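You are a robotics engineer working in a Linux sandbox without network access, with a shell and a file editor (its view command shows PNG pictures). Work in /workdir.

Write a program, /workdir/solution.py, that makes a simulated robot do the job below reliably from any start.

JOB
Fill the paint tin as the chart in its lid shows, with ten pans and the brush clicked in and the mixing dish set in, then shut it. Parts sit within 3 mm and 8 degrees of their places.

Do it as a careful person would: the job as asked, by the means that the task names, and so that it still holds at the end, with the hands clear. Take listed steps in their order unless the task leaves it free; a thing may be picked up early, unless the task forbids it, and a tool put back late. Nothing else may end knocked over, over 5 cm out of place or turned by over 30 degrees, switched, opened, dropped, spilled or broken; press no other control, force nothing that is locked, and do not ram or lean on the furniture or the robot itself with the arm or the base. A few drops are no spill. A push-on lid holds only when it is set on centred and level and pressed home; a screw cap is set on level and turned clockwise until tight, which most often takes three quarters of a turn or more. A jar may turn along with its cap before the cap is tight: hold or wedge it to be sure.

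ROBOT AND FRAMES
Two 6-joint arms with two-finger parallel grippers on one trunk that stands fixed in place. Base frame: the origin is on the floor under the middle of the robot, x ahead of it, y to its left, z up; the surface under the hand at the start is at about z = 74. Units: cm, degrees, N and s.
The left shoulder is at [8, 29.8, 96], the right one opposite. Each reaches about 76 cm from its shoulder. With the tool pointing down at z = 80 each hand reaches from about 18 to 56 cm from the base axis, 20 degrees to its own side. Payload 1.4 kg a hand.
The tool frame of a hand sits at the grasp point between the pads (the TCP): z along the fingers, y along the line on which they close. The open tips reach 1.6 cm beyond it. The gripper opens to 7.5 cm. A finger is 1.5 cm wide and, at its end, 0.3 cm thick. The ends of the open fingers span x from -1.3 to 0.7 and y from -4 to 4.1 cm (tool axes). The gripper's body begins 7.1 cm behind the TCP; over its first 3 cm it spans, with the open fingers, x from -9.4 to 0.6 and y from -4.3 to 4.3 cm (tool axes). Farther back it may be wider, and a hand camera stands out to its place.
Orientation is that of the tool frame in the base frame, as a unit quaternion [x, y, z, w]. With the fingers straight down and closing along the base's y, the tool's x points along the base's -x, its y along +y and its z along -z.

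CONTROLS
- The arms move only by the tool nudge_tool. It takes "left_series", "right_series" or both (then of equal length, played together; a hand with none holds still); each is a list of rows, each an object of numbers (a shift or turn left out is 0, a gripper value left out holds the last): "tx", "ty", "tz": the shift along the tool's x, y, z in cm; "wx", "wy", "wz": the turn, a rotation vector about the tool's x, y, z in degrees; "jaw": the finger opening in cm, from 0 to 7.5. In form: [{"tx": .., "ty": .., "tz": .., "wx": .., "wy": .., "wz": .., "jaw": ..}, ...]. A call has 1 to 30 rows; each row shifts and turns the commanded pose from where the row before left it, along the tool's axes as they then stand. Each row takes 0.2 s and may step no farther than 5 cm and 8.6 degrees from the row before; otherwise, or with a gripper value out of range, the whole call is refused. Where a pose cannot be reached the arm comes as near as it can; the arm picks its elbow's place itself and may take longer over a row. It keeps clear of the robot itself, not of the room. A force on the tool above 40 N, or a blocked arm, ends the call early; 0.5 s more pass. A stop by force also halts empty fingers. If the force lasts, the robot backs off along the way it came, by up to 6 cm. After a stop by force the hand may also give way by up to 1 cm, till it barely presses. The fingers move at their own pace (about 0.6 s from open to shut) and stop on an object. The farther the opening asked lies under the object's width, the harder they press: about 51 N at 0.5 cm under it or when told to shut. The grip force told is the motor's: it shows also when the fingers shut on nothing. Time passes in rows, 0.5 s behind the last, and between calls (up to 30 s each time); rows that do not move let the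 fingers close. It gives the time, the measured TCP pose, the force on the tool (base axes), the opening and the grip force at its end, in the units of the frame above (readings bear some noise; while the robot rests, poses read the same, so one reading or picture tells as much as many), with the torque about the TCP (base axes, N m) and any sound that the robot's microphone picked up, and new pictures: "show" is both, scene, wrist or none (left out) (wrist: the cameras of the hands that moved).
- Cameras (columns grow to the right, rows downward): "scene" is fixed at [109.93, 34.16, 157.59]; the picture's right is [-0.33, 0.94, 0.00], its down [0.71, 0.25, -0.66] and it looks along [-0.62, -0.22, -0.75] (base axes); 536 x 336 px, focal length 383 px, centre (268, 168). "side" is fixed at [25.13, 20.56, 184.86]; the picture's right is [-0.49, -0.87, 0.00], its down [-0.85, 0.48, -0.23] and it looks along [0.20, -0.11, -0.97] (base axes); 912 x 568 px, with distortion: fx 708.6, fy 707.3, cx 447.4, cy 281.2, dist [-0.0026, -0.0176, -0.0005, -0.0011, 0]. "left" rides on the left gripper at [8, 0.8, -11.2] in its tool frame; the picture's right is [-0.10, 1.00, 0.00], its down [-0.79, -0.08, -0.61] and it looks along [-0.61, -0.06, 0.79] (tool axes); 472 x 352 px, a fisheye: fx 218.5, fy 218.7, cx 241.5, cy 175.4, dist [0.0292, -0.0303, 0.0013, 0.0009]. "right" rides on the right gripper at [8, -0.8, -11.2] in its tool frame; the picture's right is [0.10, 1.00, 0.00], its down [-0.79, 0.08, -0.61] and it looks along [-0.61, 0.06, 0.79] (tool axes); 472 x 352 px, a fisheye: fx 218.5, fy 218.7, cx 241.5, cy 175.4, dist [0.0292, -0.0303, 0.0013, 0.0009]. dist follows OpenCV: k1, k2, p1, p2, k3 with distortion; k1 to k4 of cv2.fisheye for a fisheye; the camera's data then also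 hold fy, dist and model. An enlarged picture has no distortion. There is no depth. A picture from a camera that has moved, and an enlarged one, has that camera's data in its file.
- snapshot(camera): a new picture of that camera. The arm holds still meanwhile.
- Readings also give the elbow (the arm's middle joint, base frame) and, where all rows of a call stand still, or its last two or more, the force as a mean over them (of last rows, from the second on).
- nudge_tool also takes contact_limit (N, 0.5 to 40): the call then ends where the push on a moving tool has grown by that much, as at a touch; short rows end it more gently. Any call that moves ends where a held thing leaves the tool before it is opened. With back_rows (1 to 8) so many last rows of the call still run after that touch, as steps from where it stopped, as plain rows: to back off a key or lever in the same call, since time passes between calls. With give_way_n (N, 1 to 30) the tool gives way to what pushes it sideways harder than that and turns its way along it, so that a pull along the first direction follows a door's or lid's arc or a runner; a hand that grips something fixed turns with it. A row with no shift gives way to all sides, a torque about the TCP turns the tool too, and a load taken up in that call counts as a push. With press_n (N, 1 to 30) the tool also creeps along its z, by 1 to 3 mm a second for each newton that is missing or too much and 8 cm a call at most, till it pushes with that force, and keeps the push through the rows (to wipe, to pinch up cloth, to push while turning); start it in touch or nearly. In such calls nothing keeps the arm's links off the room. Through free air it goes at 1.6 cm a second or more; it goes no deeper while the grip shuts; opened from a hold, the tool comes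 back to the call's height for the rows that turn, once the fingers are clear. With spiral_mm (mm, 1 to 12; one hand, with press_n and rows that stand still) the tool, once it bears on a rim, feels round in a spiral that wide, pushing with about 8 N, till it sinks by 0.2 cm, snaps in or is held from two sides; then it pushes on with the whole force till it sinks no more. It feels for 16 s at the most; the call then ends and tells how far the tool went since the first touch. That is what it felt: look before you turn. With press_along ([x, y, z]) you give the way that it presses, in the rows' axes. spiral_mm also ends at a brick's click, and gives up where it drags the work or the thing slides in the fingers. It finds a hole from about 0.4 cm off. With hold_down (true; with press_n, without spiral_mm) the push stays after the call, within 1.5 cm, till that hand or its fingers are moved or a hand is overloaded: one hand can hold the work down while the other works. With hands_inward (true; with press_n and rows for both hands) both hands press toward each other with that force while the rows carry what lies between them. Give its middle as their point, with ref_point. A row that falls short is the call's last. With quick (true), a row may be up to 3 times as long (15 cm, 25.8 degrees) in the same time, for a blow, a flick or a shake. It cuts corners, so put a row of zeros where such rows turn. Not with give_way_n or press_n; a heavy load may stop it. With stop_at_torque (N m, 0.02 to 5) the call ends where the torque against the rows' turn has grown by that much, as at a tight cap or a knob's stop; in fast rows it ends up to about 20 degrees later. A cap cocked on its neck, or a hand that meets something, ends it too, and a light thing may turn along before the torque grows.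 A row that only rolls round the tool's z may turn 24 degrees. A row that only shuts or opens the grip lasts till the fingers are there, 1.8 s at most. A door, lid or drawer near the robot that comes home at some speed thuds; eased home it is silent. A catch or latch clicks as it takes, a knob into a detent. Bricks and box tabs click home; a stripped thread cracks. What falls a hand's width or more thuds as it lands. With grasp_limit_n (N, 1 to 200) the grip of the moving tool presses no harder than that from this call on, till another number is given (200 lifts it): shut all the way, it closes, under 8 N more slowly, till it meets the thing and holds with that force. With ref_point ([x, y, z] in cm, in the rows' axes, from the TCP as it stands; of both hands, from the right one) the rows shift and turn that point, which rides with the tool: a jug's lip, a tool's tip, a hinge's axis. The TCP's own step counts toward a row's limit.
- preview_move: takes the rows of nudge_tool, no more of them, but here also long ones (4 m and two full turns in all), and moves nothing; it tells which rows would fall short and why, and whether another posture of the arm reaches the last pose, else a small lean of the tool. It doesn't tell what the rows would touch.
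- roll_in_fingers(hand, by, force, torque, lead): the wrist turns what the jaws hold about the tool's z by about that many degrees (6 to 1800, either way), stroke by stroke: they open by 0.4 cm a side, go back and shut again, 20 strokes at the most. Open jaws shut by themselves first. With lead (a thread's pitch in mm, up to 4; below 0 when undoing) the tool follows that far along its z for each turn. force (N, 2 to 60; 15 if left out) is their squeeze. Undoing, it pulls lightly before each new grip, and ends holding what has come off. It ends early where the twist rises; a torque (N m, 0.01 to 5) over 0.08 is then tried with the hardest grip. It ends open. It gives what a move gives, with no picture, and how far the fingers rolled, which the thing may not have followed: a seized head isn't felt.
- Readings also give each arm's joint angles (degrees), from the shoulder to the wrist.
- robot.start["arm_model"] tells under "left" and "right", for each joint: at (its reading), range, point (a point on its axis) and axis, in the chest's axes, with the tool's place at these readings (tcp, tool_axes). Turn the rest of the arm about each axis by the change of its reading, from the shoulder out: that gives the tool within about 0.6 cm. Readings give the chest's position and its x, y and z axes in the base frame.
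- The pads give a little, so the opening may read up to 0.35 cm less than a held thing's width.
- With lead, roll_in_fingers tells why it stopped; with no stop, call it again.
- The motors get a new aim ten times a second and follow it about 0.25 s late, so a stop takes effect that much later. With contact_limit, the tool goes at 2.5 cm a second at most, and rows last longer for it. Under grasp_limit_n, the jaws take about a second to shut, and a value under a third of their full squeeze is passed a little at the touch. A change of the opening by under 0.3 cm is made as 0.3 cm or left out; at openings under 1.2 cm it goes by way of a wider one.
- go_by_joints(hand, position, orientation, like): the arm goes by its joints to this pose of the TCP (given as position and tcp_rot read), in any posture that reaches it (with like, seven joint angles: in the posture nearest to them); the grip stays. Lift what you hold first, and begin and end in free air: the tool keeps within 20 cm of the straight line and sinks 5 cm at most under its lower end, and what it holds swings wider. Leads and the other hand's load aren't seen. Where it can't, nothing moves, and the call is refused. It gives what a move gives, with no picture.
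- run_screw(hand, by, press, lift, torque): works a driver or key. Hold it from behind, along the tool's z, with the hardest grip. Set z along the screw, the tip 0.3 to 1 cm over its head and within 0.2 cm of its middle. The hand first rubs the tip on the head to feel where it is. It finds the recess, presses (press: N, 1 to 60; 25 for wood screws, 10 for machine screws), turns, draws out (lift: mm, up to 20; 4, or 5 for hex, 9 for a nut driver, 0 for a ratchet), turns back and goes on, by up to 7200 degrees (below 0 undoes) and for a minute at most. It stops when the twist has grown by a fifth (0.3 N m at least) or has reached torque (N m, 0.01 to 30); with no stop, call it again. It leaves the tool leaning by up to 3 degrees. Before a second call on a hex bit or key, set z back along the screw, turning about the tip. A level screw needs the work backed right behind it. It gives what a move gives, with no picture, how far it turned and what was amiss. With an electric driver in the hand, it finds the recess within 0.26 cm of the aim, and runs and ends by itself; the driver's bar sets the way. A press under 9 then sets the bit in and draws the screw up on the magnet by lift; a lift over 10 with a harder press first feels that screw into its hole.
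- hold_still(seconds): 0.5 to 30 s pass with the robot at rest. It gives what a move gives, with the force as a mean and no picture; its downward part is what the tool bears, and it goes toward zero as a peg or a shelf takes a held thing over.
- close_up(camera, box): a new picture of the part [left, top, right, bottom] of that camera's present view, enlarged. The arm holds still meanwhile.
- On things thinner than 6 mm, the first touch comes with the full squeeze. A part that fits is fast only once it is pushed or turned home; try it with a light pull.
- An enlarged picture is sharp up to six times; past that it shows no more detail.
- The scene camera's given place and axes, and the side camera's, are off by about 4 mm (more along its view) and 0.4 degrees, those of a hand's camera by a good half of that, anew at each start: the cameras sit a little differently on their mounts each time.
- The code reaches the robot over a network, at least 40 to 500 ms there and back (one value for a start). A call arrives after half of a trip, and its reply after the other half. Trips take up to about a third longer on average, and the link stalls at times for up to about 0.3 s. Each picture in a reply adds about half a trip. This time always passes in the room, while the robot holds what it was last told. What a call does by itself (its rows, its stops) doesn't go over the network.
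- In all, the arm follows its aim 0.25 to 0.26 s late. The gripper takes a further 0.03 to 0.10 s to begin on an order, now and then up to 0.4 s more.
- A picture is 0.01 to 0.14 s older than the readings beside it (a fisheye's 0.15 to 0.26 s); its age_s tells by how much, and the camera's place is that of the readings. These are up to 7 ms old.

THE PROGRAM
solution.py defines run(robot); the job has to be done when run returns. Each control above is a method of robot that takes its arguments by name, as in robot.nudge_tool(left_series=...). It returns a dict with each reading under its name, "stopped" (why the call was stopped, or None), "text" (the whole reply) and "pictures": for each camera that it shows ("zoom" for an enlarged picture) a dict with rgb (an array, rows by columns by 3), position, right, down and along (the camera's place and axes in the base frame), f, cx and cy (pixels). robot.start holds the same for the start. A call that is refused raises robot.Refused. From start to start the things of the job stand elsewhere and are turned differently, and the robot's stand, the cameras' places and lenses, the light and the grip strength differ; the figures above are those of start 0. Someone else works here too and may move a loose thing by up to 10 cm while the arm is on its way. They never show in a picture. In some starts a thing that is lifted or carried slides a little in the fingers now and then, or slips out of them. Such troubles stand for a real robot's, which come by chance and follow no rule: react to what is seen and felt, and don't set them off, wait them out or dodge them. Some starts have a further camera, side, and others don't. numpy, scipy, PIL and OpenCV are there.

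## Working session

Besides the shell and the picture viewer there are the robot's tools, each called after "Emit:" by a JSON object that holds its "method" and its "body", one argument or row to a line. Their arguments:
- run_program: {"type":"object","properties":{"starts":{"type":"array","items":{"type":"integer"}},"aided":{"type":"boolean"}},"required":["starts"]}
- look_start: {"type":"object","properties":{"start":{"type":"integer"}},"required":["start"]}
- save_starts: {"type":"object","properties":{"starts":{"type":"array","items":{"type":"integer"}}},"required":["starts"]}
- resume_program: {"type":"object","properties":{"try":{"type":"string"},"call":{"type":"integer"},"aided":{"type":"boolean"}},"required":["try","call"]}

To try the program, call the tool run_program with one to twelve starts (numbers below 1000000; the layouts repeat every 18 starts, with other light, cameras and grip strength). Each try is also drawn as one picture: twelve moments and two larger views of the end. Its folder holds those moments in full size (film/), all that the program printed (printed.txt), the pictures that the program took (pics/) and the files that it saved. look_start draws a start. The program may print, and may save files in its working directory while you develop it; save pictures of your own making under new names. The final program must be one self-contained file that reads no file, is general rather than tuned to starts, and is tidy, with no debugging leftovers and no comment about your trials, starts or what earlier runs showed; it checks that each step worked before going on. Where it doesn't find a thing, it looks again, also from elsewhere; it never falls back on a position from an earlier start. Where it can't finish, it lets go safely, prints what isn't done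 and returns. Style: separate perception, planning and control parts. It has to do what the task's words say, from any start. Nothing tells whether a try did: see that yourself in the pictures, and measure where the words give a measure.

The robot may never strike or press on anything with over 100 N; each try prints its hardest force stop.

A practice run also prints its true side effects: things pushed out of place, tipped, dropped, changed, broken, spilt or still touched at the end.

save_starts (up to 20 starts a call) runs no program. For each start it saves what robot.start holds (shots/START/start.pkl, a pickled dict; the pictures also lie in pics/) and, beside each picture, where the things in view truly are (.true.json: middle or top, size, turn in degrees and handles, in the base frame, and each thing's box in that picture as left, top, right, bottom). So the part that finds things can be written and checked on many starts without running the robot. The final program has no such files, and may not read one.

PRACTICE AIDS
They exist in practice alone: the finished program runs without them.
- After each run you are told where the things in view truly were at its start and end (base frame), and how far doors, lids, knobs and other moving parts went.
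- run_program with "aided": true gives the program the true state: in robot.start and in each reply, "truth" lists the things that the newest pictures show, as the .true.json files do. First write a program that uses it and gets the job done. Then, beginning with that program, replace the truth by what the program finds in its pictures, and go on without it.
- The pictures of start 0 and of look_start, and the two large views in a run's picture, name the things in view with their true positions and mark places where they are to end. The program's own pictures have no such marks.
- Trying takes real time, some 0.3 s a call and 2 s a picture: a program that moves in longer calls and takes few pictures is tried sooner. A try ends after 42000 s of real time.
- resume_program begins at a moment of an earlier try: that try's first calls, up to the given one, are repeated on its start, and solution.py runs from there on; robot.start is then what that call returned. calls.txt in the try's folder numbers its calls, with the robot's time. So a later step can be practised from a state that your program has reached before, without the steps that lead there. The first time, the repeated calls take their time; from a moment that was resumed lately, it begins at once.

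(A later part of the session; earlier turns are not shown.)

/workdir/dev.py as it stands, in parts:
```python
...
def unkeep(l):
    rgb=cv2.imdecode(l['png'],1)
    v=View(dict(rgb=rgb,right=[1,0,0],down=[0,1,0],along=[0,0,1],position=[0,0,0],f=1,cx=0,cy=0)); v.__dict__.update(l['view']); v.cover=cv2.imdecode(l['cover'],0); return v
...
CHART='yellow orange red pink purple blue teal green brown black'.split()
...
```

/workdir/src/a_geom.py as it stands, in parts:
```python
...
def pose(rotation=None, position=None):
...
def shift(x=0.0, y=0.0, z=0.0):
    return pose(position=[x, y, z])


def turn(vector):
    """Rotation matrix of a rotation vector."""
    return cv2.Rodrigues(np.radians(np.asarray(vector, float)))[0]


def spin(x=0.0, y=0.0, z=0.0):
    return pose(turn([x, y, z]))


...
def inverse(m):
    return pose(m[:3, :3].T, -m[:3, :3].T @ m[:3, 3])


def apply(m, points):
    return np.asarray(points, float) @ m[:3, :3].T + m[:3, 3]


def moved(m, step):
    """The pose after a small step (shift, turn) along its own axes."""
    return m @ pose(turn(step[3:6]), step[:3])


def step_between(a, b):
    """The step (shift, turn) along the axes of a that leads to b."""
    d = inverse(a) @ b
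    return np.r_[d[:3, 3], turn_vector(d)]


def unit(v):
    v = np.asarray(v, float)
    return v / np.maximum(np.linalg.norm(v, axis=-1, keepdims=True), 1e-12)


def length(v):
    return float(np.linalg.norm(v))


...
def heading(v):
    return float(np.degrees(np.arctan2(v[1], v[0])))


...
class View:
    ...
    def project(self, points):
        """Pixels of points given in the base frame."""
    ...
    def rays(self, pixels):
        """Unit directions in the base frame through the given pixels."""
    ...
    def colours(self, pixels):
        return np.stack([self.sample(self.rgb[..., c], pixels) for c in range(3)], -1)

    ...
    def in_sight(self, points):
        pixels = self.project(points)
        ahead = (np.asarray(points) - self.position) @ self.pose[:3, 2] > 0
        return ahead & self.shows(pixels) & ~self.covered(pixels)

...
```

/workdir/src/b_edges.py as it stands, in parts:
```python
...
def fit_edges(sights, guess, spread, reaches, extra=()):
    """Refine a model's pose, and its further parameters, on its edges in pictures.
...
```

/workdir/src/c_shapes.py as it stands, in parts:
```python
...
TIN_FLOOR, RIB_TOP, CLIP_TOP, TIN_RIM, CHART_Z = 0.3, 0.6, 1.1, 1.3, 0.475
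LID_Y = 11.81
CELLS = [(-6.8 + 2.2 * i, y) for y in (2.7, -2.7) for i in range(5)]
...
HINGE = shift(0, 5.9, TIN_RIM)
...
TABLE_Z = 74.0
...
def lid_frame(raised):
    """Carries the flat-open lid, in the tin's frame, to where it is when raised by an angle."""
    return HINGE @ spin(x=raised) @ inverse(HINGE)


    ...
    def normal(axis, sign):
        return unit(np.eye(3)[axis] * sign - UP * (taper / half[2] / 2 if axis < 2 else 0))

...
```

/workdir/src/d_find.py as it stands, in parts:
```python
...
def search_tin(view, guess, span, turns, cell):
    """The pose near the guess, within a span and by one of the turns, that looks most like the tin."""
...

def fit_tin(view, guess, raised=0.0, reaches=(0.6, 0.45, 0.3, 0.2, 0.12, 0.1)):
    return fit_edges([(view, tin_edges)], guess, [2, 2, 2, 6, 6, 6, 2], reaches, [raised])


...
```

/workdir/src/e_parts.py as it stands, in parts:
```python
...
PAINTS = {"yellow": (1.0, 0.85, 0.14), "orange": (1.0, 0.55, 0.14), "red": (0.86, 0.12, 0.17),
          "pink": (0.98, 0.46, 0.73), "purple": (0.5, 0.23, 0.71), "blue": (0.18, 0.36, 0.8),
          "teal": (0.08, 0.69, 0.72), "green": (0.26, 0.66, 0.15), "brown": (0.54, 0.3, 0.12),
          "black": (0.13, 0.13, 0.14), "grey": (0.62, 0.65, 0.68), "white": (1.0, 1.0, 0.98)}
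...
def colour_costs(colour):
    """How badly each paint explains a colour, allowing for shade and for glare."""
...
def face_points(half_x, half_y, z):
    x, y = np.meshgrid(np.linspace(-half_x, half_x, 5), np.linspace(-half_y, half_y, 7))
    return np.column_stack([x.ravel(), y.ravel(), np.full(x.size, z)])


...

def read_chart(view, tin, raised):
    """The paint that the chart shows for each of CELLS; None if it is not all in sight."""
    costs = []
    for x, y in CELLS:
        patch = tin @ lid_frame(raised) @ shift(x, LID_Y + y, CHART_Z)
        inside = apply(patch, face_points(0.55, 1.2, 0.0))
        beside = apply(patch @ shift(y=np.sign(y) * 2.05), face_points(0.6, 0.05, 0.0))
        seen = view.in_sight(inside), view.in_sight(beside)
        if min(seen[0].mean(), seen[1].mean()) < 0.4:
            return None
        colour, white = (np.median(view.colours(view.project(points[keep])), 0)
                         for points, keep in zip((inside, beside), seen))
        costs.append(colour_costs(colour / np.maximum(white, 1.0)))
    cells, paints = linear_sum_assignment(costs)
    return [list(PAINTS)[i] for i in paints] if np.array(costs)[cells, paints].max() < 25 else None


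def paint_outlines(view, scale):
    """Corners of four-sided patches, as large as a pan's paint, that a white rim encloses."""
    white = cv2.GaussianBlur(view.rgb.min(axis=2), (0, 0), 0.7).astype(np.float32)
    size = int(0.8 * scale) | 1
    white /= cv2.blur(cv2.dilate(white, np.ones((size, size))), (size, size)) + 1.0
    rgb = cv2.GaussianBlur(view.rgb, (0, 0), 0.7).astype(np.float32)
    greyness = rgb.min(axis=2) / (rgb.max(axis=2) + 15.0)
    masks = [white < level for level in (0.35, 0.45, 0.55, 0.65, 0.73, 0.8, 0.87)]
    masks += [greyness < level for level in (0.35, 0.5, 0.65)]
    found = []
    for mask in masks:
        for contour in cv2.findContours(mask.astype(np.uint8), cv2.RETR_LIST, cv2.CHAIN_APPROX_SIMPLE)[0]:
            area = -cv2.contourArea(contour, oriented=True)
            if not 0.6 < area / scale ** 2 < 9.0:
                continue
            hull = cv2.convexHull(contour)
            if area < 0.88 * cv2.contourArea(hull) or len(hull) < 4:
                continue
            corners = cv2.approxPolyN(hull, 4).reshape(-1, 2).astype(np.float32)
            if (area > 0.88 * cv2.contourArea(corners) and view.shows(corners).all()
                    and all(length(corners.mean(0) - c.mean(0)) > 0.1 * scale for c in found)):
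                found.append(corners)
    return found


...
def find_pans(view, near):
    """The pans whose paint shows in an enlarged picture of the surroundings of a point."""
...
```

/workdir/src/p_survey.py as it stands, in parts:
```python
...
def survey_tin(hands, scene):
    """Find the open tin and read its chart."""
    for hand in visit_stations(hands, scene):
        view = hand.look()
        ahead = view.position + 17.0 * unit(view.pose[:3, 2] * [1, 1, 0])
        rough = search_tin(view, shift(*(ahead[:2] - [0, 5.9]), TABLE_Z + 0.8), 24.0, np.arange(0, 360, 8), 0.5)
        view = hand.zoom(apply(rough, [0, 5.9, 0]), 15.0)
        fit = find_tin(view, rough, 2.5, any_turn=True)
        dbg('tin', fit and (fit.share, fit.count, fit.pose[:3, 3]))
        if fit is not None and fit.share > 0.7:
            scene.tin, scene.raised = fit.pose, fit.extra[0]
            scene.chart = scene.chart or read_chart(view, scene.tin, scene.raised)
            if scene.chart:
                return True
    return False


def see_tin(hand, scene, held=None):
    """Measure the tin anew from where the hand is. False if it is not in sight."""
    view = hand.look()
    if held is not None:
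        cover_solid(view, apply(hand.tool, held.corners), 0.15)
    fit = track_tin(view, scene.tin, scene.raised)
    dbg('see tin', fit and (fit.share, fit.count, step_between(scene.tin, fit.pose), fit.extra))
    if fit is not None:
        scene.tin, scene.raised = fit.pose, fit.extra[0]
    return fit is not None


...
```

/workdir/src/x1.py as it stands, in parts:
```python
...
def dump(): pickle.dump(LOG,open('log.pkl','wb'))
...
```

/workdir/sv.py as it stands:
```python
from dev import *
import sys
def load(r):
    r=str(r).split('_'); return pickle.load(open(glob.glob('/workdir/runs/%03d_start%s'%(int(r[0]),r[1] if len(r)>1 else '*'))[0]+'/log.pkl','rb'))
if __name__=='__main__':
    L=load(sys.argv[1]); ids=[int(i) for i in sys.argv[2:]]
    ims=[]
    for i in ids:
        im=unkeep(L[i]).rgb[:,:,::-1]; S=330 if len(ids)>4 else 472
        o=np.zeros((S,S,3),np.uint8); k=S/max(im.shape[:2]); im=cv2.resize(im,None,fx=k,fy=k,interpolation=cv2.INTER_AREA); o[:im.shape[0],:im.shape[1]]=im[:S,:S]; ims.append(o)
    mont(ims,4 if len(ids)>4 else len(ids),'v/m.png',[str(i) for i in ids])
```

```bash
cd /workdir; python3 - <<'EOF'
s=open('/workdir/src/d_find.py').read()
a=s.index("def fit_tin")
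s=s[:a]+'''def fit_tin(view, guess, raised=0.0, reaches=(1.0, 0.8, 0.6, 0.45, 0.3, 0.2, 0.12, 0.1)):
    return fit_edges([(view, tin_edges)], guess, [2, 2, 2, 6, 6, 6, 2], reaches, [raised])


def best_tin(view, guesses, raised, chart):
    """The first good fit of the open tin from any of the guesses, else the best fair one, or None."""
    fair = []
    for guess, options in guesses:
        fit = fit_tin(view, guess, raised, **options)
        if fit.share > 0.68 and fit.count > 80 and fit.pose[2, 2] > 0.9 and shows_chart(view, fit, chart):
            if fit.share > 0.85:
                return fit
            fair.append(fit)
    return max(fair, key=lambda fit: fit.share, default=None)


def find_tin(view, guess, span, chart=None):
    """The fit of the open tin, turned any way, within a span of the guess; or None."""
    def guesses():
        for height in (0.0, -2.0, 2.0):
            rough = search_tin(view, shift(z=height) @ guess, span, np.arange(0, 360, 8), 0.5)
            for flip in (0, 180):
                flipped = rough @ HINGE @ spin(z=flip) @ inverse(HINGE)
                yield search_tin(view, flipped, 1.5, (-6, -3, 0, 3, 6), 0.25), {}

    return best_tin(view, guesses(), 0.0, chart)


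def track_tin(view, guess, raised, chart):
    """The fit of the open tin, searched the more widely the less it is where it was; or None."""
    def guesses():
        yield guess, {"reaches": (0.25, 0.2, 0.12, 0.1)}
        yield guess, {}
        for start in (guess, pose(turn([0, 0, heading(guess[:3, 0])]), [*guess[:2, 3], TABLE_Z + 0.8])):
            for height in (0.0, -1.7, 1.7):
                yield search_tin(view, shift(z=height) @ start, 4.5, (-8, -4, 0, 4, 8), 0.25), {}

    return best_tin(view, guesses(), raised, chart) or find_tin(view, guess, 13.0, chart)
'''
open('/workdir/src/d_find.py','w').write(s)
s=open('/workdir/src/e_parts.py').read()
a=s.index("def read_chart"); b=s.index("def paint_outlines")
s=s[:a]+'''def chart_costs(view, fit):
    """For each of CELLS, how badly each paint explains its patch in the lid; None if out of sight."""
    costs = []
    for x, y in CELLS:
        patch = fit.pose @ lid_frame(fit.extra[0]) @ shift(x, LID_Y + y, CHART_Z)
        inside = apply(patch, face_points(0.55, 1.2, 0.0))
        beside = apply(patch @ shift(y=np.sign(y) * 2.05), face_points(0.6, 0.05, 0.0))
        seen = view.in_sight(inside), view.in_sight(beside)
        if min(seen[0].mean(), seen[1].mean()) < 0.4:
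            costs.append(None)
            continue
        colour, white = (np.median(view.colours(view.project(points[keep])), 0)
                         for points, keep in zip((inside, beside), seen))
        costs.append(colour_costs(colour / np.maximum(white, 1.0)))
    return costs


def read_chart(view, fit):
    """The paint that the chart shows for each of CELLS; None if it cannot be read."""
    costs = chart_costs(view, fit)
    if any(cost is None for cost in costs):
        return None
    cells, paints = linear_sum_assignment(costs)
    return [list(PAINTS)[i] for i in paints] if np.array(costs)[cells, paints].max() < 25 else None


def shows_chart(view, fit, chart):
    """Whether most patches in sight have the colours that they should have at this fit."""
    if chart is None:
        return True
    agree = [list(PAINTS)[int(cost.argmin())] == name
             for name, cost in zip(chart, chart_costs(view, fit)) if cost is not None]
    return sum(agree) >= 0.5 * len(agree)


'''+s[b:]
open('/workdir/src/e_parts.py','w').write(s)
s=open('/workdir/src/p_survey.py').read()
s=s.replace("find_tin(view, rough, 2.5, any_turn=True)","find_tin(view, rough, 2.5, scene.chart)").replace("if fit is not None and fit.share > 0.7:","if fit is not None:").replace("read_chart(view, scene.tin, scene.raised)","read_chart(view, fit)").replace("track_tin(view, scene.tin, scene.raised)","track_tin(view, scene.tin, scene.raised, scene.chart)")
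open('/workdir/src/p_survey.py','w').write(s)
EOF
cat > t24.py <<'EOF'
from sv import *
import time
L=load(25); rng=np.random.default_rng(0); bad=[]; t0=time.time(); n=0
for i,T,r in pickle.load(open('v/tin25.pkl','rb')):
    v=unkeep(L[i])
    for far in(0,0,1):
        g=pose(position=rng.normal(0,1.3,3)+far*10*unit(rng.normal(0,1,3)*[1,1,0]))@moved(T,np.r_[0,0,0,rng.normal(0,3,2),rng.normal(0,3+far*10)])
        f=track_tin(v,g,0,CHART); n+=1
        if f is None or length(step_between(T,f.pose)[:3])>.12: bad.append((i,far,f and (round(f.share,2),step_between(T,f.pose).round(2))))
print(n,time.time()-t0,bad)
EOF
python3 t24.py
cat > t25.py <<'EOF'
from sv import *
L=load(25); items=[]; prior=None
for i,l in enumerate(L):
    N=l['notes']
    if any(n.startswith('gripped 2.') for n in N):
        v=unkeep(l); c=v.position+13.7*v.rays(v.size/2.); ps=find_pans(v,c)
        prior=(inverse(v.pose)@ps[0].pose,ps[0].name,i) if ps else None
    if any(n.startswith('held') for n in N) and prior: items.append((i,)+prior)
pickle.dump(items,open('v/held25.pkl','wb')); print([(i,n) for i,_,n,_ in items])
EOF
python3 t25.py
```

```text
180 38.00855731964111 [(46, 0, (np.float64(0.9), array([ 0.02,  0.3 , -0.98,  9.32, -0.01,  0.03]))), (49, 1, (np.float64(0.93), array([ 0.03,  0.26, -0.87,  8.16, -0.02,  0.03]))), (62, 0, (np.float64(0.94), array([ 0.02,  0.33, -1.05, 10.07, -0.01,  0.  ]))), (66, 0, (np.float64(0.89), array([ 0.01,  0.28, -0.92,  8.87,  0.05,  0.  ]))), (66, 0, (np.float64(0.89), array([ 0.01,  0.28, -0.92,  8.87,  0.05,  0.  ]))), (68, 1, (np.float64(0.88), array([ 0.02,  0.33, -1.06, 10.14,  0.  ,  0.  ]))), (83, 0, (np.float64(0.86), array([ 0.03,  0.33, -1.  ,  9.57,  0.01,  0.02]))), (117, 1, None), (326, 0, (np.float64(1.0), array([ 0.03,  0.08, -0.11, -0.5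 , -0.39, -0.14]))), (326, 1, (np.float64(1.0), array([ 0.03,  0.08, -0.11, -0.5 , -0.38, -0.13]))), (364, 1, None), (94, 0, (np.float64(0.89), array([-0.  ,  0.23, -0.77,  7.57,  0.03, -0.03])))]
[(35, 'yellow'), (37, 'yellow'), (39, 'yellow'), (41, 'yellow'), (43, 'yellow'), (45, 'yellow'), (47, 'yellow'), (63, 'yellow'), (65, 'yellow'), (80, 'orange'), (82, 'orange'), (84, 'orange'), (86, 'orange'), (128, 'pink'), (132, 'pink'), (134, 'pink'), (162, 'blue'), (164, 'blue'), (166, 'blue'), (175, 'teal'), (177, 'teal'), (179, 'teal'), (181, 'teal'), (246, 'green'), (248, 'green'), (258, 'brown'), (260, 'brown'), (263, 'brown'), (265, 'brown'), (267, 'brown'), (269, 'brown'), (271, 'brown'), (273, 'brown'), (276, 'brown'), (278, 'brown'), (280, 'brown'), (283, 'brown'), (285, 'brown'), (287, 'brown'), (289, 'brown'), (291, 'brown'), (294, 'brown'), (296, 'brown'), (298, 'brown'), (301, 'brown'), (303, 'brown'), (305, 'brown'), (363, 'black'), (365, 'black')]
```

```bash
cd /workdir && ls && wc -l src/*.py
```

```text
build.py
calib.py
dev.py
e.py
e_lid.py
lg.py
mont.py
pics
runs
shots
solution.py
src
start0
sv.py
t1.py
t10.py
t11.py
t12.py
t13.py
t14.py
t15.py
t16.py
t17.py
t18.py
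t19.py
t2.py
t20.py
t21.py
t22.py
t23.py
t24.py
t25.py
t3.py
t4.py
t5.py
t6.py
t7.py
t8.py
t9.py
truth.py
v
  193 src/a_geom.py
  142 src/b_edges.py
  221 src/c_shapes.py
   72 src/d_find.py
  304 src/e_parts.py
   62 src/f_refit.py
   73 src/g_scene.py
   92 src/h_kin.py
  190 src/i_grasp.py
  164 src/m_arm.py
   73 src/n_hand.py
  101 src/p_survey.py
  218 src/q_parts.py
   21 src/w_run.py
   41 src/x0.py
    8 src/x1.py
   32 src/x2.py
 2007 total
```

```bash
cd /workdir && cat src/a_geom.py src/b_edges.py src/c_shapes.py
```

```text
import copy
import itertools

import cv2
import numpy as np
from scipy import ndimage
from scipy.optimize import linear_sum_assignment
from scipy.spatial.transform import Rotation

# =============================================================================
# Geometry: poses are 4x4 matrices in cm, angles are in degrees
# =============================================================================

UP = np.array([0.0, 0.0, 1.0])
GAMMA = 1.6


def pose(rotation=None, position=None):
    m = np.eye(4)
    if rotation is not None:
        m[:3, :3] = rotation
    if position is not None:
        m[:3, 3] = position
    return m


def shift(x=0.0, y=0.0, z=0.0):
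    return pose(position=[x, y, z])


def turn(vector):
    """Rotation matrix of a rotation vector."""
    return cv2.Rodrigues(np.radians(np.asarray(vector, float)))[0]


def spin(x=0.0, y=0.0, z=0.0):
    return pose(turn([x, y, z]))


def turn_vector(rotation):
    return Rotation.from_matrix(rotation[:3, :3]).as_rotvec(degrees=True)


def inverse(m):
    return pose(m[:3, :3].T, -m[:3, :3].T @ m[:3, 3])


def apply(m, points):
    return np.asarray(points, float) @ m[:3, :3].T + m[:3, 3]


def moved(m, step):
    """The pose after a small step (shift, turn) along its own axes."""
    return m @ pose(turn(step[3:6]), step[:3])


def step_between(a, b):
    """The step (shift, turn) along the axes of a that leads to b."""
    d = inverse(a) @ b
    return np.r_[d[:3, 3], turn_vector(d)]


def unit(v):
    v = np.asarray(v, float)
    return v / np.maximum(np.linalg.norm(v, axis=-1, keepdims=True), 1e-12)


def length(v):
    return float(np.linalg.norm(v))


def wrap(angle, period=360.0):
    return (angle + period / 2) % period - period / 2


def heading(v):
    return float(np.degrees(np.arctan2(v[1], v[0])))


def angle_between(a, b):
    return float(np.degrees(np.arccos(np.clip(unit(a) @ unit(b), -1, 1))))


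class View:
    """A picture together with its camera's place and lens."""

    def __init__(self, picture):
        self.rgb = np.asarray(picture["rgb"])
        axes = np.column_stack([picture["right"], picture["down"], picture["along"]])
        u, _, vt = np.linalg.svd(axes)
        self.pose = pose(u @ vt, picture["position"])
        self.focal = np.array([picture["f"], picture.get("fy", picture["f"])], float)
        self.centre = np.array([picture["cx"], picture["cy"]], float) - 0.5
        self.fisheye = picture.get("model") == "fisheye"
        self.dist = np.asarray(picture["dist"], float) if "dist" in picture else None
        self.size = np.array(self.rgb.shape[1::-1])
        self.whiteness = (self.rgb.min(axis=2).astype(np.float32) / 255) ** GAMMA
        self.cover = np.zeros(self.rgb.shape[:2], np.uint8)

    @property
    def position(self):
        return self.pose[:3, 3]

    def project(self, points):
        """Pixels of points given in the base frame."""
        p = (np.asarray(points, float) - self.pose[:3, 3]) @ self.pose[:3, :3]
        if self.fisheye:
            r = np.maximum(np.hypot(p[..., 0], p[..., 1]), 1e-9)
            theta = np.arctan2(r, p[..., 2])
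            t2, k = np.minimum(theta, 1.35) ** 2, self.dist
            bent = theta * (1 + t2 * (k[0] + t2 * (k[1] + t2 * (k[2] + t2 * k[3]))))
            flat = p[..., :2] * (bent / r)[..., None]
        else:
            flat = p[..., :2] / np.maximum(p[..., 2:], 1e-3)
            if self.dist is not None:
                k1, k2, p1, p2, k3 = self.dist
                x, y = flat[..., 0], flat[..., 1]
                r2 = np.minimum(x * x + y * y, 1.5)
                gain = 1 + r2 * (k1 + r2 * (k2 + r2 * k3))
                flat = np.stack([x * gain + 2 * p1 * x * y + p2 * (r2 + 2 * x * x),
                                 y * gain + p1 * (r2 + 2 * y * y) + 2 * p2 * x * y], -1)
        return flat * self.focal + self.centre

    def rays(self, pixels):
        """Unit directions in the base frame through the given pixels."""
        pixels = np.asarray(pixels, float)
        flat = ((pixels - self.centre) / self.focal).reshape(-1, 2)
        if self.fisheye:
            bent = np.maximum(np.linalg.norm(flat, axis=1), 1e-9)
            theta, k = bent.copy(), self.dist
            for _ in range(8):
                t2 = np.minimum(theta, 1.35) ** 2
                theta = bent / (1 + t2 * (k[0] + t2 * (k[1] + t2 * (k[2] + t2 * k[3]))))
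            local = np.column_stack([flat * (np.sin(theta) / bent)[:, None], np.cos(theta)])
        else:
            if self.dist is not None:
                flat = cv2.undistortPoints(flat[:, None], np.eye(3), self.dist)[:, 0]
            local = unit(np.column_stack([flat, np.ones(len(flat))]))
        return (local @ self.pose[:3, :3].T).reshape(pixels.shape[:-1] + (3,))

    def scale_at(self, point):
        """Pixels per cm round a point."""
        ray = unit(point - self.position)
        across = unit(np.cross(ray, self.pose[:3, 1]))
        pixels = self.project(point + 0.01 * np.array([0 * ray, across, np.cross(ray, across)]))
        return float(np.sqrt(abs(np.linalg.det(pixels[1:] - pixels[0]))) / 0.01)

    def in_channel(self, image):
        """The same view, with another measure (0 to 1) in place of whiteness."""
        other = copy.copy(self)
        other.whiteness = np.clip(image, 0, 1).astype(np.float32)
        return other

    def onto_plane(self, pixels, plane):
        """Where the rays through the pixels meet the xy plane of a pose."""
        rays = self.rays(pixels)
        normal = plane[:3, 2]
        reach = (plane[:3, 3] - self.position) @ normal / (rays @ normal)
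        return self.position + rays * reach[..., None]

    def shows(self, pixels, margin=2.0):
        inside = np.all((pixels >= margin) & (pixels <= self.size - 1 - margin), axis=-1)
        if self.fisheye:
            inside &= np.linalg.norm(pixels - self.centre, axis=-1) < 1.0 * self.focal[0]
        return inside

    @staticmethod
    def sample(image, pixels):
        """Interpolated values of a one-channel image at the given pixels."""
        at = np.moveaxis(np.asarray(pixels, float), -1, 0)[::-1]
        return ndimage.map_coordinates(image, at, np.float32, 1, "nearest")

    def colours(self, pixels):
        return np.stack([self.sample(self.rgb[..., c], pixels) for c in range(3)], -1)

    def covered(self, pixels):
        """Which pixels are marked as hidden by the hand or by what it holds."""
        return self.sample(self.cover, pixels) > 0

    def in_sight(self, points):
        pixels = self.project(points)
        ahead = (np.asarray(points) - self.position) @ self.pose[:3, 2] > 0
        return ahead & self.shows(pixels) & ~self.covered(pixels)

    def plan_view(self, plane, x_range, y_range, cell):
        """The xy plane of a pose redrawn to scale (columns: x, rows: y), and where it is seen."""
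        xs = np.arange(x_range[0], x_range[1], cell)
        ys = np.arange(y_range[0], y_range[1], cell)
        grid = np.stack([*np.meshgrid(xs, ys), np.zeros((len(ys), len(xs)))], -1)
        pixels = self.project(apply(plane, grid)).astype(np.float32)
        image = cv2.remap(self.rgb, pixels[..., 0], pixels[..., 1], cv2.INTER_LINEAR)
        return image, self.shows(pixels) & ~self.covered(pixels)

# =============================================================================
# Perception: fitting the edges of a known shape to pictures
# =============================================================================


class Edges:
    """Points along a model's edges, each with its tangent and the way to its whiter side."""

    def __init__(self, rows=None):
        self.rows = np.zeros((0, 10)) if rows is None else rows

    def add(self, start, end, whiter, count, weight=1.0):
        start, end = np.asarray(start, float), np.asarray(end, float)
        rows = np.empty((count, 10))
        rows[:, :3] = start + np.outer((np.arange(count) + 0.5) / count, end - start)
        rows[:, 3:6], rows[:, 6:9], rows[:, 9] = unit(end - start), whiter, weight
        self.rows = np.vstack([self.rows, rows])

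    def placed(self, m):
        rows = self.rows.copy()
        rows[:, :3] = apply(m, rows[:, :3])
        rows[:, 3:6] = rows[:, 3:6] @ m[:3, :3].T
        rows[:, 6:9] = rows[:, 6:9] @ m[:3, :3].T
        return Edges(rows)

    def only(self, keep):
        return Edges(self.rows[keep])

    def __add__(self, other):
        return Edges(np.vstack([self.rows, other.rows]))

    @property
    def points(self):
        return self.rows[:, :3]


def rectangle_sides(centre, half_x, half_y, trim):
    """Start, end and outward direction of the four sides of a level rectangle."""
    centre = np.asarray(centre, float)
    for sign in (-1, 1):
        out = np.array([sign, 0.0, 0.0])
        run = np.array([0.0, half_y - trim, 0.0])
        yield centre + out * half_x - run, centre + out * half_x + run, out
        out = np.array([0.0, sign, 0.0])
        run = np.array([half_x - trim, 0.0, 0.0])
        yield centre + out * half_y - run, centre + out * half_y + run, out


def search_edges(view, pixels, normals, reach):
    """Along each normal, the offset and contrast of the best step up in whiteness."""
    offsets = np.arange(-reach - 3, reach + 3.01, 0.5)
    spots = pixels[:, None] + normals[:, None] * offsets[:, None]
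    side = np.column_stack([-normals[:, 1], normals[:, 0]])[:, None]
    profile = sum(view.sample(view.whiteness, spots + side * k) for k in (-1, 0, 1)) / 3
    slope = ndimage.gaussian_filter1d(profile, 1.3, axis=1, order=1, mode="nearest")
    peak = np.zeros(slope.shape, bool)
    peak[:, 6:-6] = (slope[:, 6:-6] >= slope[:, 5:-7]) & (slope[:, 6:-6] > slope[:, 7:-5])
    score = np.where(peak, slope * np.exp(-0.5 * (offsets / reach) ** 2), -1.0)
    rows, best = np.arange(len(pixels)), np.clip(score.argmax(1), 6, len(offsets) - 7)
    a, b, c = (slope[rows, best + k] for k in (-1, 0, 1))
    fine = np.clip(0.5 * (a - c) / np.minimum(a - 2 * b + c, -1e-6), -1, 1)
    dark, light = (255 * profile[rows, best + k] ** (1 / GAMMA) for k in (-3, 3))
    contrast = np.where(score[rows, best] > 0, (light - dark) / (light + dark + 30), 0.0)
    return offsets[best] + 0.5 * fine, contrast


def match_edges(view, edges, reach):
    """Which edge points are in sight, where the picture has them, their normals and weights."""
    pixels = view.project(edges.points)
    tangents = unit(view.project(edges.points + 0.01 * edges.rows[:, 3:6]) - pixels)
    normals = np.column_stack([-tangents[:, 1], tangents[:, 0]])
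    whiter = view.project(edges.points + 0.01 * edges.rows[:, 6:9]) - pixels
    normals *= np.where(np.sum(normals * whiter, 1) < 0, -1.0, 1.0)[:, None]
    seen = view.shows(pixels, 4) & ~view.covered(pixels) & (edges.rows[:, 9] > 0)
    if not seen.any():
        return seen, np.zeros((0, 2)), np.zeros((0, 2)), np.zeros(0)
    offsets, contrast = search_edges(view, pixels[seen], normals[seen], reach)
    weights = np.clip((contrast - 0.04) / 0.1, 0, 1) * edges.rows[seen, 9]
    return seen, pixels[seen] + normals[seen] * offsets[:, None], normals[seen], weights


class Fit:
    """The outcome of fit_edges."""

    def __init__(self, model_pose, extra, share, count, covariance):
        self.pose, self.extra, self.share, self.count = model_pose, extra, share, count
        self.covariance = covariance

    def doubt(self, point=(0.0, 0.0, 0.0)):
        """The standard deviation, in cm, of the place of a point of the model."""
        x, y, z = point
        lever = np.radians([[0, z, -y], [-z, 0, x], [y, -x, 0]])
        jacobian = np.hstack([np.eye(3), lever])
        return float(np.sqrt(np.trace(jacobian @ self.covariance[:6, :6] @ jacobian.T)))


def fit_edges(sights, guess, spread, reaches, extra=()):
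    """Refine a model's pose, and its further parameters, on its edges in pictures.

    sights pairs each view with a function of (eye, extra) that gives the Edges seen from eye, in
    the model's frame. spread holds how far shift, turn and extra may stray from the guess;
    reaches the search widths, in cm.
    """
    spread, extra = np.asarray(spread, float), np.asarray(extra, float)
    x = np.zeros(len(spread))
    for reach in reaches:
        current = moved(guess, x)
        matches = []
        for view, model in sights:
            eye = apply(inverse(current), view.position)
            edges = model(eye, extra + x[6:])
            width = np.clip(reach * view.scale_at(apply(current, edges.points.mean(0))), 1.5, 60.0)
            seen, spots, normals, weights = match_edges(view, edges.placed(current), width)
            points = edges.points[seen]
            drifts = [model(eye, extra + x[6:] + 0.01 * e).points[seen] - points
                      for e in np.eye(len(extra))]
            drifts = np.reshape(drifts, (len(extra), len(points), 3)) / 0.01
            matches.append((view, points, drifts, spots, normals, weights, width))
        base = x[6:].copy()

        def misses(x):
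            m = moved(guess, x)
            return np.concatenate([
                np.sum((view.project(apply(m, points + np.tensordot(x[6:] - base, drifts, 1)))
                        - spots) * normals, 1)
                for view, points, drifts, spots, normals, _, _ in matches])

        weights = np.concatenate([m[5] for m in matches])
        widths = np.concatenate([np.full(len(m[5]), m[6]) for m in matches])
        miss = misses(x)
        jacobian = np.column_stack([(misses(x + 1e-3 * e) - miss) / 1e-3 for e in np.eye(len(x))])
        step = np.zeros(len(x))
        for softness in (0.6, 0.4, 0.3, 0.3):
            noise = softness * widths
            w = weights / (1 + ((miss + jacobian @ step) / noise) ** 2) ** 2 / noise ** 2
            normal = jacobian.T @ (jacobian * w[:, None]) + np.diag(spread ** -2)
            step = -np.linalg.solve(normal, jacobian.T @ (w * miss) + x / spread ** 2)
        x = x + step
    agree = (np.abs(misses(x)) < np.maximum(0.9, 0.4 * widths)) & (weights > 0.1)
    return Fit(moved(guess, x), extra + x[6:], agree.sum() / max(len(agree), 1), int(agree.sum()),
               np.linalg.inv(normal))

# =============================================================================
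# Perception: the shapes of the tin, the parts and the fingers
# =============================================================================

# Tin frame: origin under the middle of its base, x toward the dish, y toward the lid.
TIN_HALF = np.array([8.9, 5.9])
TIN_FLOOR, RIB_TOP, CLIP_TOP, TIN_RIM, CHART_Z = 0.3, 0.6, 1.1, 1.3, 0.475
LID_Y = 11.81
CELLS = [(-6.8 + 2.2 * i, y) for y in (2.7, -2.7) for i in range(5)]
DISH_SEAT = shift(5.8, 0, TIN_FLOOR + 0.55)
BRUSH_SEAT = shift(-2.4, 0, TIN_FLOOR + 0.45) @ spin(z=-90)
HINGE = shift(0, 5.9, TIN_RIM)

# Part frames: origin in the middle, y along the length, z up when seated.
PAN_HALF = np.array([0.95, 1.5, 0.5])
PAINT_HALF = np.array([0.85, 1.4])
DISH_HALF = np.array([1.5, 4.2, 0.55])
BRUSH_HALF = np.array([0.45, 5.2, 0.45])

TIP_Z = 1.6
TABLE_Z = 74.0
LYING_Z = TABLE_Z + 1.2


def lid_frame(raised):
    """Carries the flat-open lid, in the tin's frame, to where it is when raised by an angle."""
    return HINGE @ spin(x=raised) @ inverse(HINGE)


def chart_edges():
    edges = Edges()
    for x, y in CELLS:
        for a, b, out in rectangle_sides([x - 0.01, LID_Y + y, CHART_Z], 0.902, 1.695, 0.25):
            edges.add(a, b, out, 5 if out[0] else 3)
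    return edges


CHART_EDGES = chart_edges()


def tray_edges(eye, centre, half_x, half_y, free_slope):
    """The border of a tray's white floor, where the tray's own wall does not hide it."""
    edges = Edges()
    for a, b, out in rectangle_sides(centre, half_x, half_y, 0.8):
        slope = (eye - a) @ out / max(eye[2] - a[2], 1e-3)
        edges.add(a, b, -out, 30 if out[0] else 44, float(slope < free_slope))
    return edges


def tin_edges(eye, extra):
    """The open tin; extra holds how far the lid is raised."""
    lid = lid_frame(extra[0])
    lid_eye = apply(inverse(lid), eye)
    chart = CHART_EDGES + tray_edges(lid_eye, [0, LID_Y, CHART_Z], 8.32, 5.313, 0.25)
    return tray_edges(eye, [0, 0, TIN_FLOOR], 8.595, 5.586, 0.05) + chart.placed(lid)


def block_edges(eye, half, taper, radii, density):
    """The outline of a white block against darker surroundings.

    The block narrows downward by taper a side; radii round its bottom, upright and top edges.
    """
    def corner(signs):
        inset = taper * (signs[2] < 0)
        return np.array(signs) * (half - [inset, inset, 0])

    def normal(axis, sign):
        return unit(np.eye(3)[axis] * sign - UP * (taper / half[2] / 2 if axis < 2 else 0))

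    edges = Edges()
    for axis in range(3):
        a, b = (axis + 1) % 3, (axis + 2) % 3
        for sign_a, sign_b in itertools.product((-1, 1), repeat=2):
            signs = np.ones(3)
            signs[a], signs[b] = sign_a, sign_b
            start, end = corner(signs - 2 * np.eye(3)[axis]), corner(signs)
            middle, faces = (start + end) / 2, (normal(a, sign_a), normal(b, sign_b))
            if ((eye - middle) @ faces[0] > 0) == ((eye - middle) @ faces[1] > 0):
                continue
            run = (end - start) / 2 - 0.25 * unit(end - start)
            out = unit(np.cross(middle - eye, run))
            out *= np.sign(out @ middle)
            middle += radii[1 if axis == 2 else 1 + int(signs[2])] * (out - faces[0] - faces[1])
            edges.add(middle - run, middle + run, -out, max(3, round(density * half[axis])))
    return edges


def top_edges(eye, half, count):
    """Where a block's bright top meets the darker sides that face the eye."""
    edges = Edges()
    for a, b, out in rectangle_sides([0, 0, half[2]], half[0] - 0.01, half[1] - 0.01, 0.25):
        if eye[2] > half[2] and (eye - a) @ out > 1.0:
            edges.add(a, b, -out, count, 0.5)
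    return edges


def paint_edges(eye, far_side=True):
    """The border of a pan's paint against the bright rim."""
    edges = Edges()
    for a, b, out in rectangle_sides([0, 0, PAN_HALF[2]], *PAINT_HALF, 0.2):
        beyond = (eye - a) @ out
        if eye[2] > PAN_HALF[2] and (far_side or beyond > -5.0):
            offset = 0.019 * out if beyond > 0 else 0.004 * out + 0.008 * UP
            edges.add(a + offset, b + offset, out, 18 if out[0] else 12)
    return edges


def pan_outline(eye, extra=()):
    return block_edges(eye, PAN_HALF, 0.034, (0.1, 0.15, 0.02), 10)


def pan_edges(eye, extra=()):
    return pan_outline(eye) + paint_edges(eye) + top_edges(eye, PAN_HALF, 10)


def held_pan_edges(eye, extra=()):
    """The edges of a held pan that neither the fingers nor their shade spoil."""
    outline = pan_outline(eye)
    level, low = np.abs(outline.rows[:, 5]) < 0.5, outline.points[:, 2] < 0
    facing = np.abs(outline.rows[:, 3:6] @ unit(eye)) < 0.35
    return paint_edges(eye, far_side=False) + outline.only(level & low & facing)


def well_edges():
    """The borders of the dish's three wells."""
    edges = Edges()
    for y, angle in itertools.product((-2.705, 0.0, 2.705), range(0, 360, 15)):
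        out, run = turn([0, 0, angle]).T[:2]
        middle = np.array([0.0, y, DISH_HALF[2]]) + 1.136 * out
        edges.add(middle - run, middle + run, out, 1)
    return edges


WELL_EDGES = well_edges()


def dish_edges(eye, extra=()):
    """The border of the dish's top."""
    outline = block_edges(eye, DISH_HALF, 0.03, (0.1, 0.15, 0.15), 8)
    return outline.only(outline.points[:, 2] > 0.4) + top_edges(eye, DISH_HALF + [0.025, 0.025, -0.01], 16)


def cone_edges(eye, start, end, count):
    """The outline of a stretch of the brush, between two (place along it, radius) pairs."""
    edges = Edges()
    axis = np.array([0.0, 1.0, 0.0])
    toward = unit(eye * [1, 0, 1])
    across = np.cross(axis, toward)
    (y0, r0), (y1, r1) = start, end
    for sign in (-1, 1):
        edges.add(axis * (y0 + 0.15) + sign * r0 * across, axis * (y1 - 0.15) + sign * r1 * across,
                  -sign * across, count)
    return edges


def ring_edges(eye, place, radius, inward):
    """The middle of the ring round the brush at a place along it, as the eye sees it."""
    edges = Edges()
    axis = np.array([0.0, 1.0, 0.0])
    toward = unit(eye * [1, 0, 1])
    across = np.cross(axis, toward)
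    middle = axis * place + 0.95 * radius * toward
    edges.add(middle - 0.5 * radius * across, middle + 0.5 * radius * across, inward * axis, 6, 2.0)
    return edges


def handle_edges(eye, extra=()):
    butt = ring_edges(eye, -BRUSH_HALF[1], 0.25 if eye[1] > -BRUSH_HALF[1] else -0.25, 1)
    return cone_edges(eye, (-4.8, 0.45), (1.86, 0.45), 24) + ring_edges(eye, 1.86, 0.45, -1) + butt


def ferrule_edges(eye, extra=()):
    return cone_edges(eye, (1.86, 0.45), (3.47, 0.3), 8) + ring_edges(eye, 3.47, 0.3, -1)


def finger_edges(jaw, eye):
    """The outline of the two fingertips in the tool's frame."""
    edges = Edges()
    for side in (-1, 1):
        def outer(up):
            return [0.6, side * (jaw / 2 + 0.271 + 0.178 * up), TIP_Z - up]

        def inner(x, up):
            return [x, side * (jaw / 2 + 0.015 + 0.016 * up), TIP_Z - up]

        edges.add(outer(0.3), outer(1.8), [0, side, 0], 12)
        edges.add([0.6, side * (jaw / 2 + 0.03), 1.467], [0.6, side * (jaw / 2 + 0.1), 1.467], UP, 2, 3)
        if jaw / 2 - side * eye[1] > 0.6:
            edges.add(inner(-1.002, 0.3), inner(-2.943, 3.0), [0, -side, 0], 14)
            edges.add(inner(0.4, 0.0), inner(-0.55, 0.0), [0, -side, 0], 5)
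    return edges


def finger_section(side, jaw, up):
    """The corners of a finger's cross-section, so far above its tip, in the tool's frame."""
    thickness = 0.28 + 0.18 * min(up, 2.8) + 0.55 * max(up - 2.8, 0.0)
    return [[x, side * (jaw / 2 + y), TIP_Z - up]
            for x in (0.62, -0.75 - 0.75 * up) for y in (0.0, thickness)]


def box_corners(half):
    return np.array(list(itertools.product((-1, 1), repeat=3))) * half


def cover_solid(view, corners, margin):
    """Mark in a view the pixels that a convex solid hides, with a margin in cm."""
    pairs = np.array(list(itertools.combinations(corners, 2)))
    points = np.concatenate([pairs[:, 0] * t + pairs[:, 1] * (1 - t) for t in np.linspace(0, 1, 5)])
    hull = cv2.convexHull(np.clip(view.project(points), -4000, 4000).astype(np.int32))
    width = margin * view.scale_at(view.position + 12.0 * view.pose[:3, 2])
    cv2.fillConvexPoly(view.cover, hull, 1)
    cv2.polylines(view.cover, [hull], True, 1, max(1, int(2 * width)))


def cover_hand(view, tool, jaw, margin):
    """Mark in a hand camera's view what the hand itself hides."""
    for side in (-1, 1):
        for low, high in ((0.0, 2.8), (2.8, 8.7)):
            corners = finger_section(side, jaw, low) + finger_section(side, jaw, high)
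            cover_solid(view, apply(tool, corners), margin)
    cover_solid(view, apply(tool @ shift(-4.4, 0, -8.5), box_corners([5.2, 5.6, 1.5])), margin)
```

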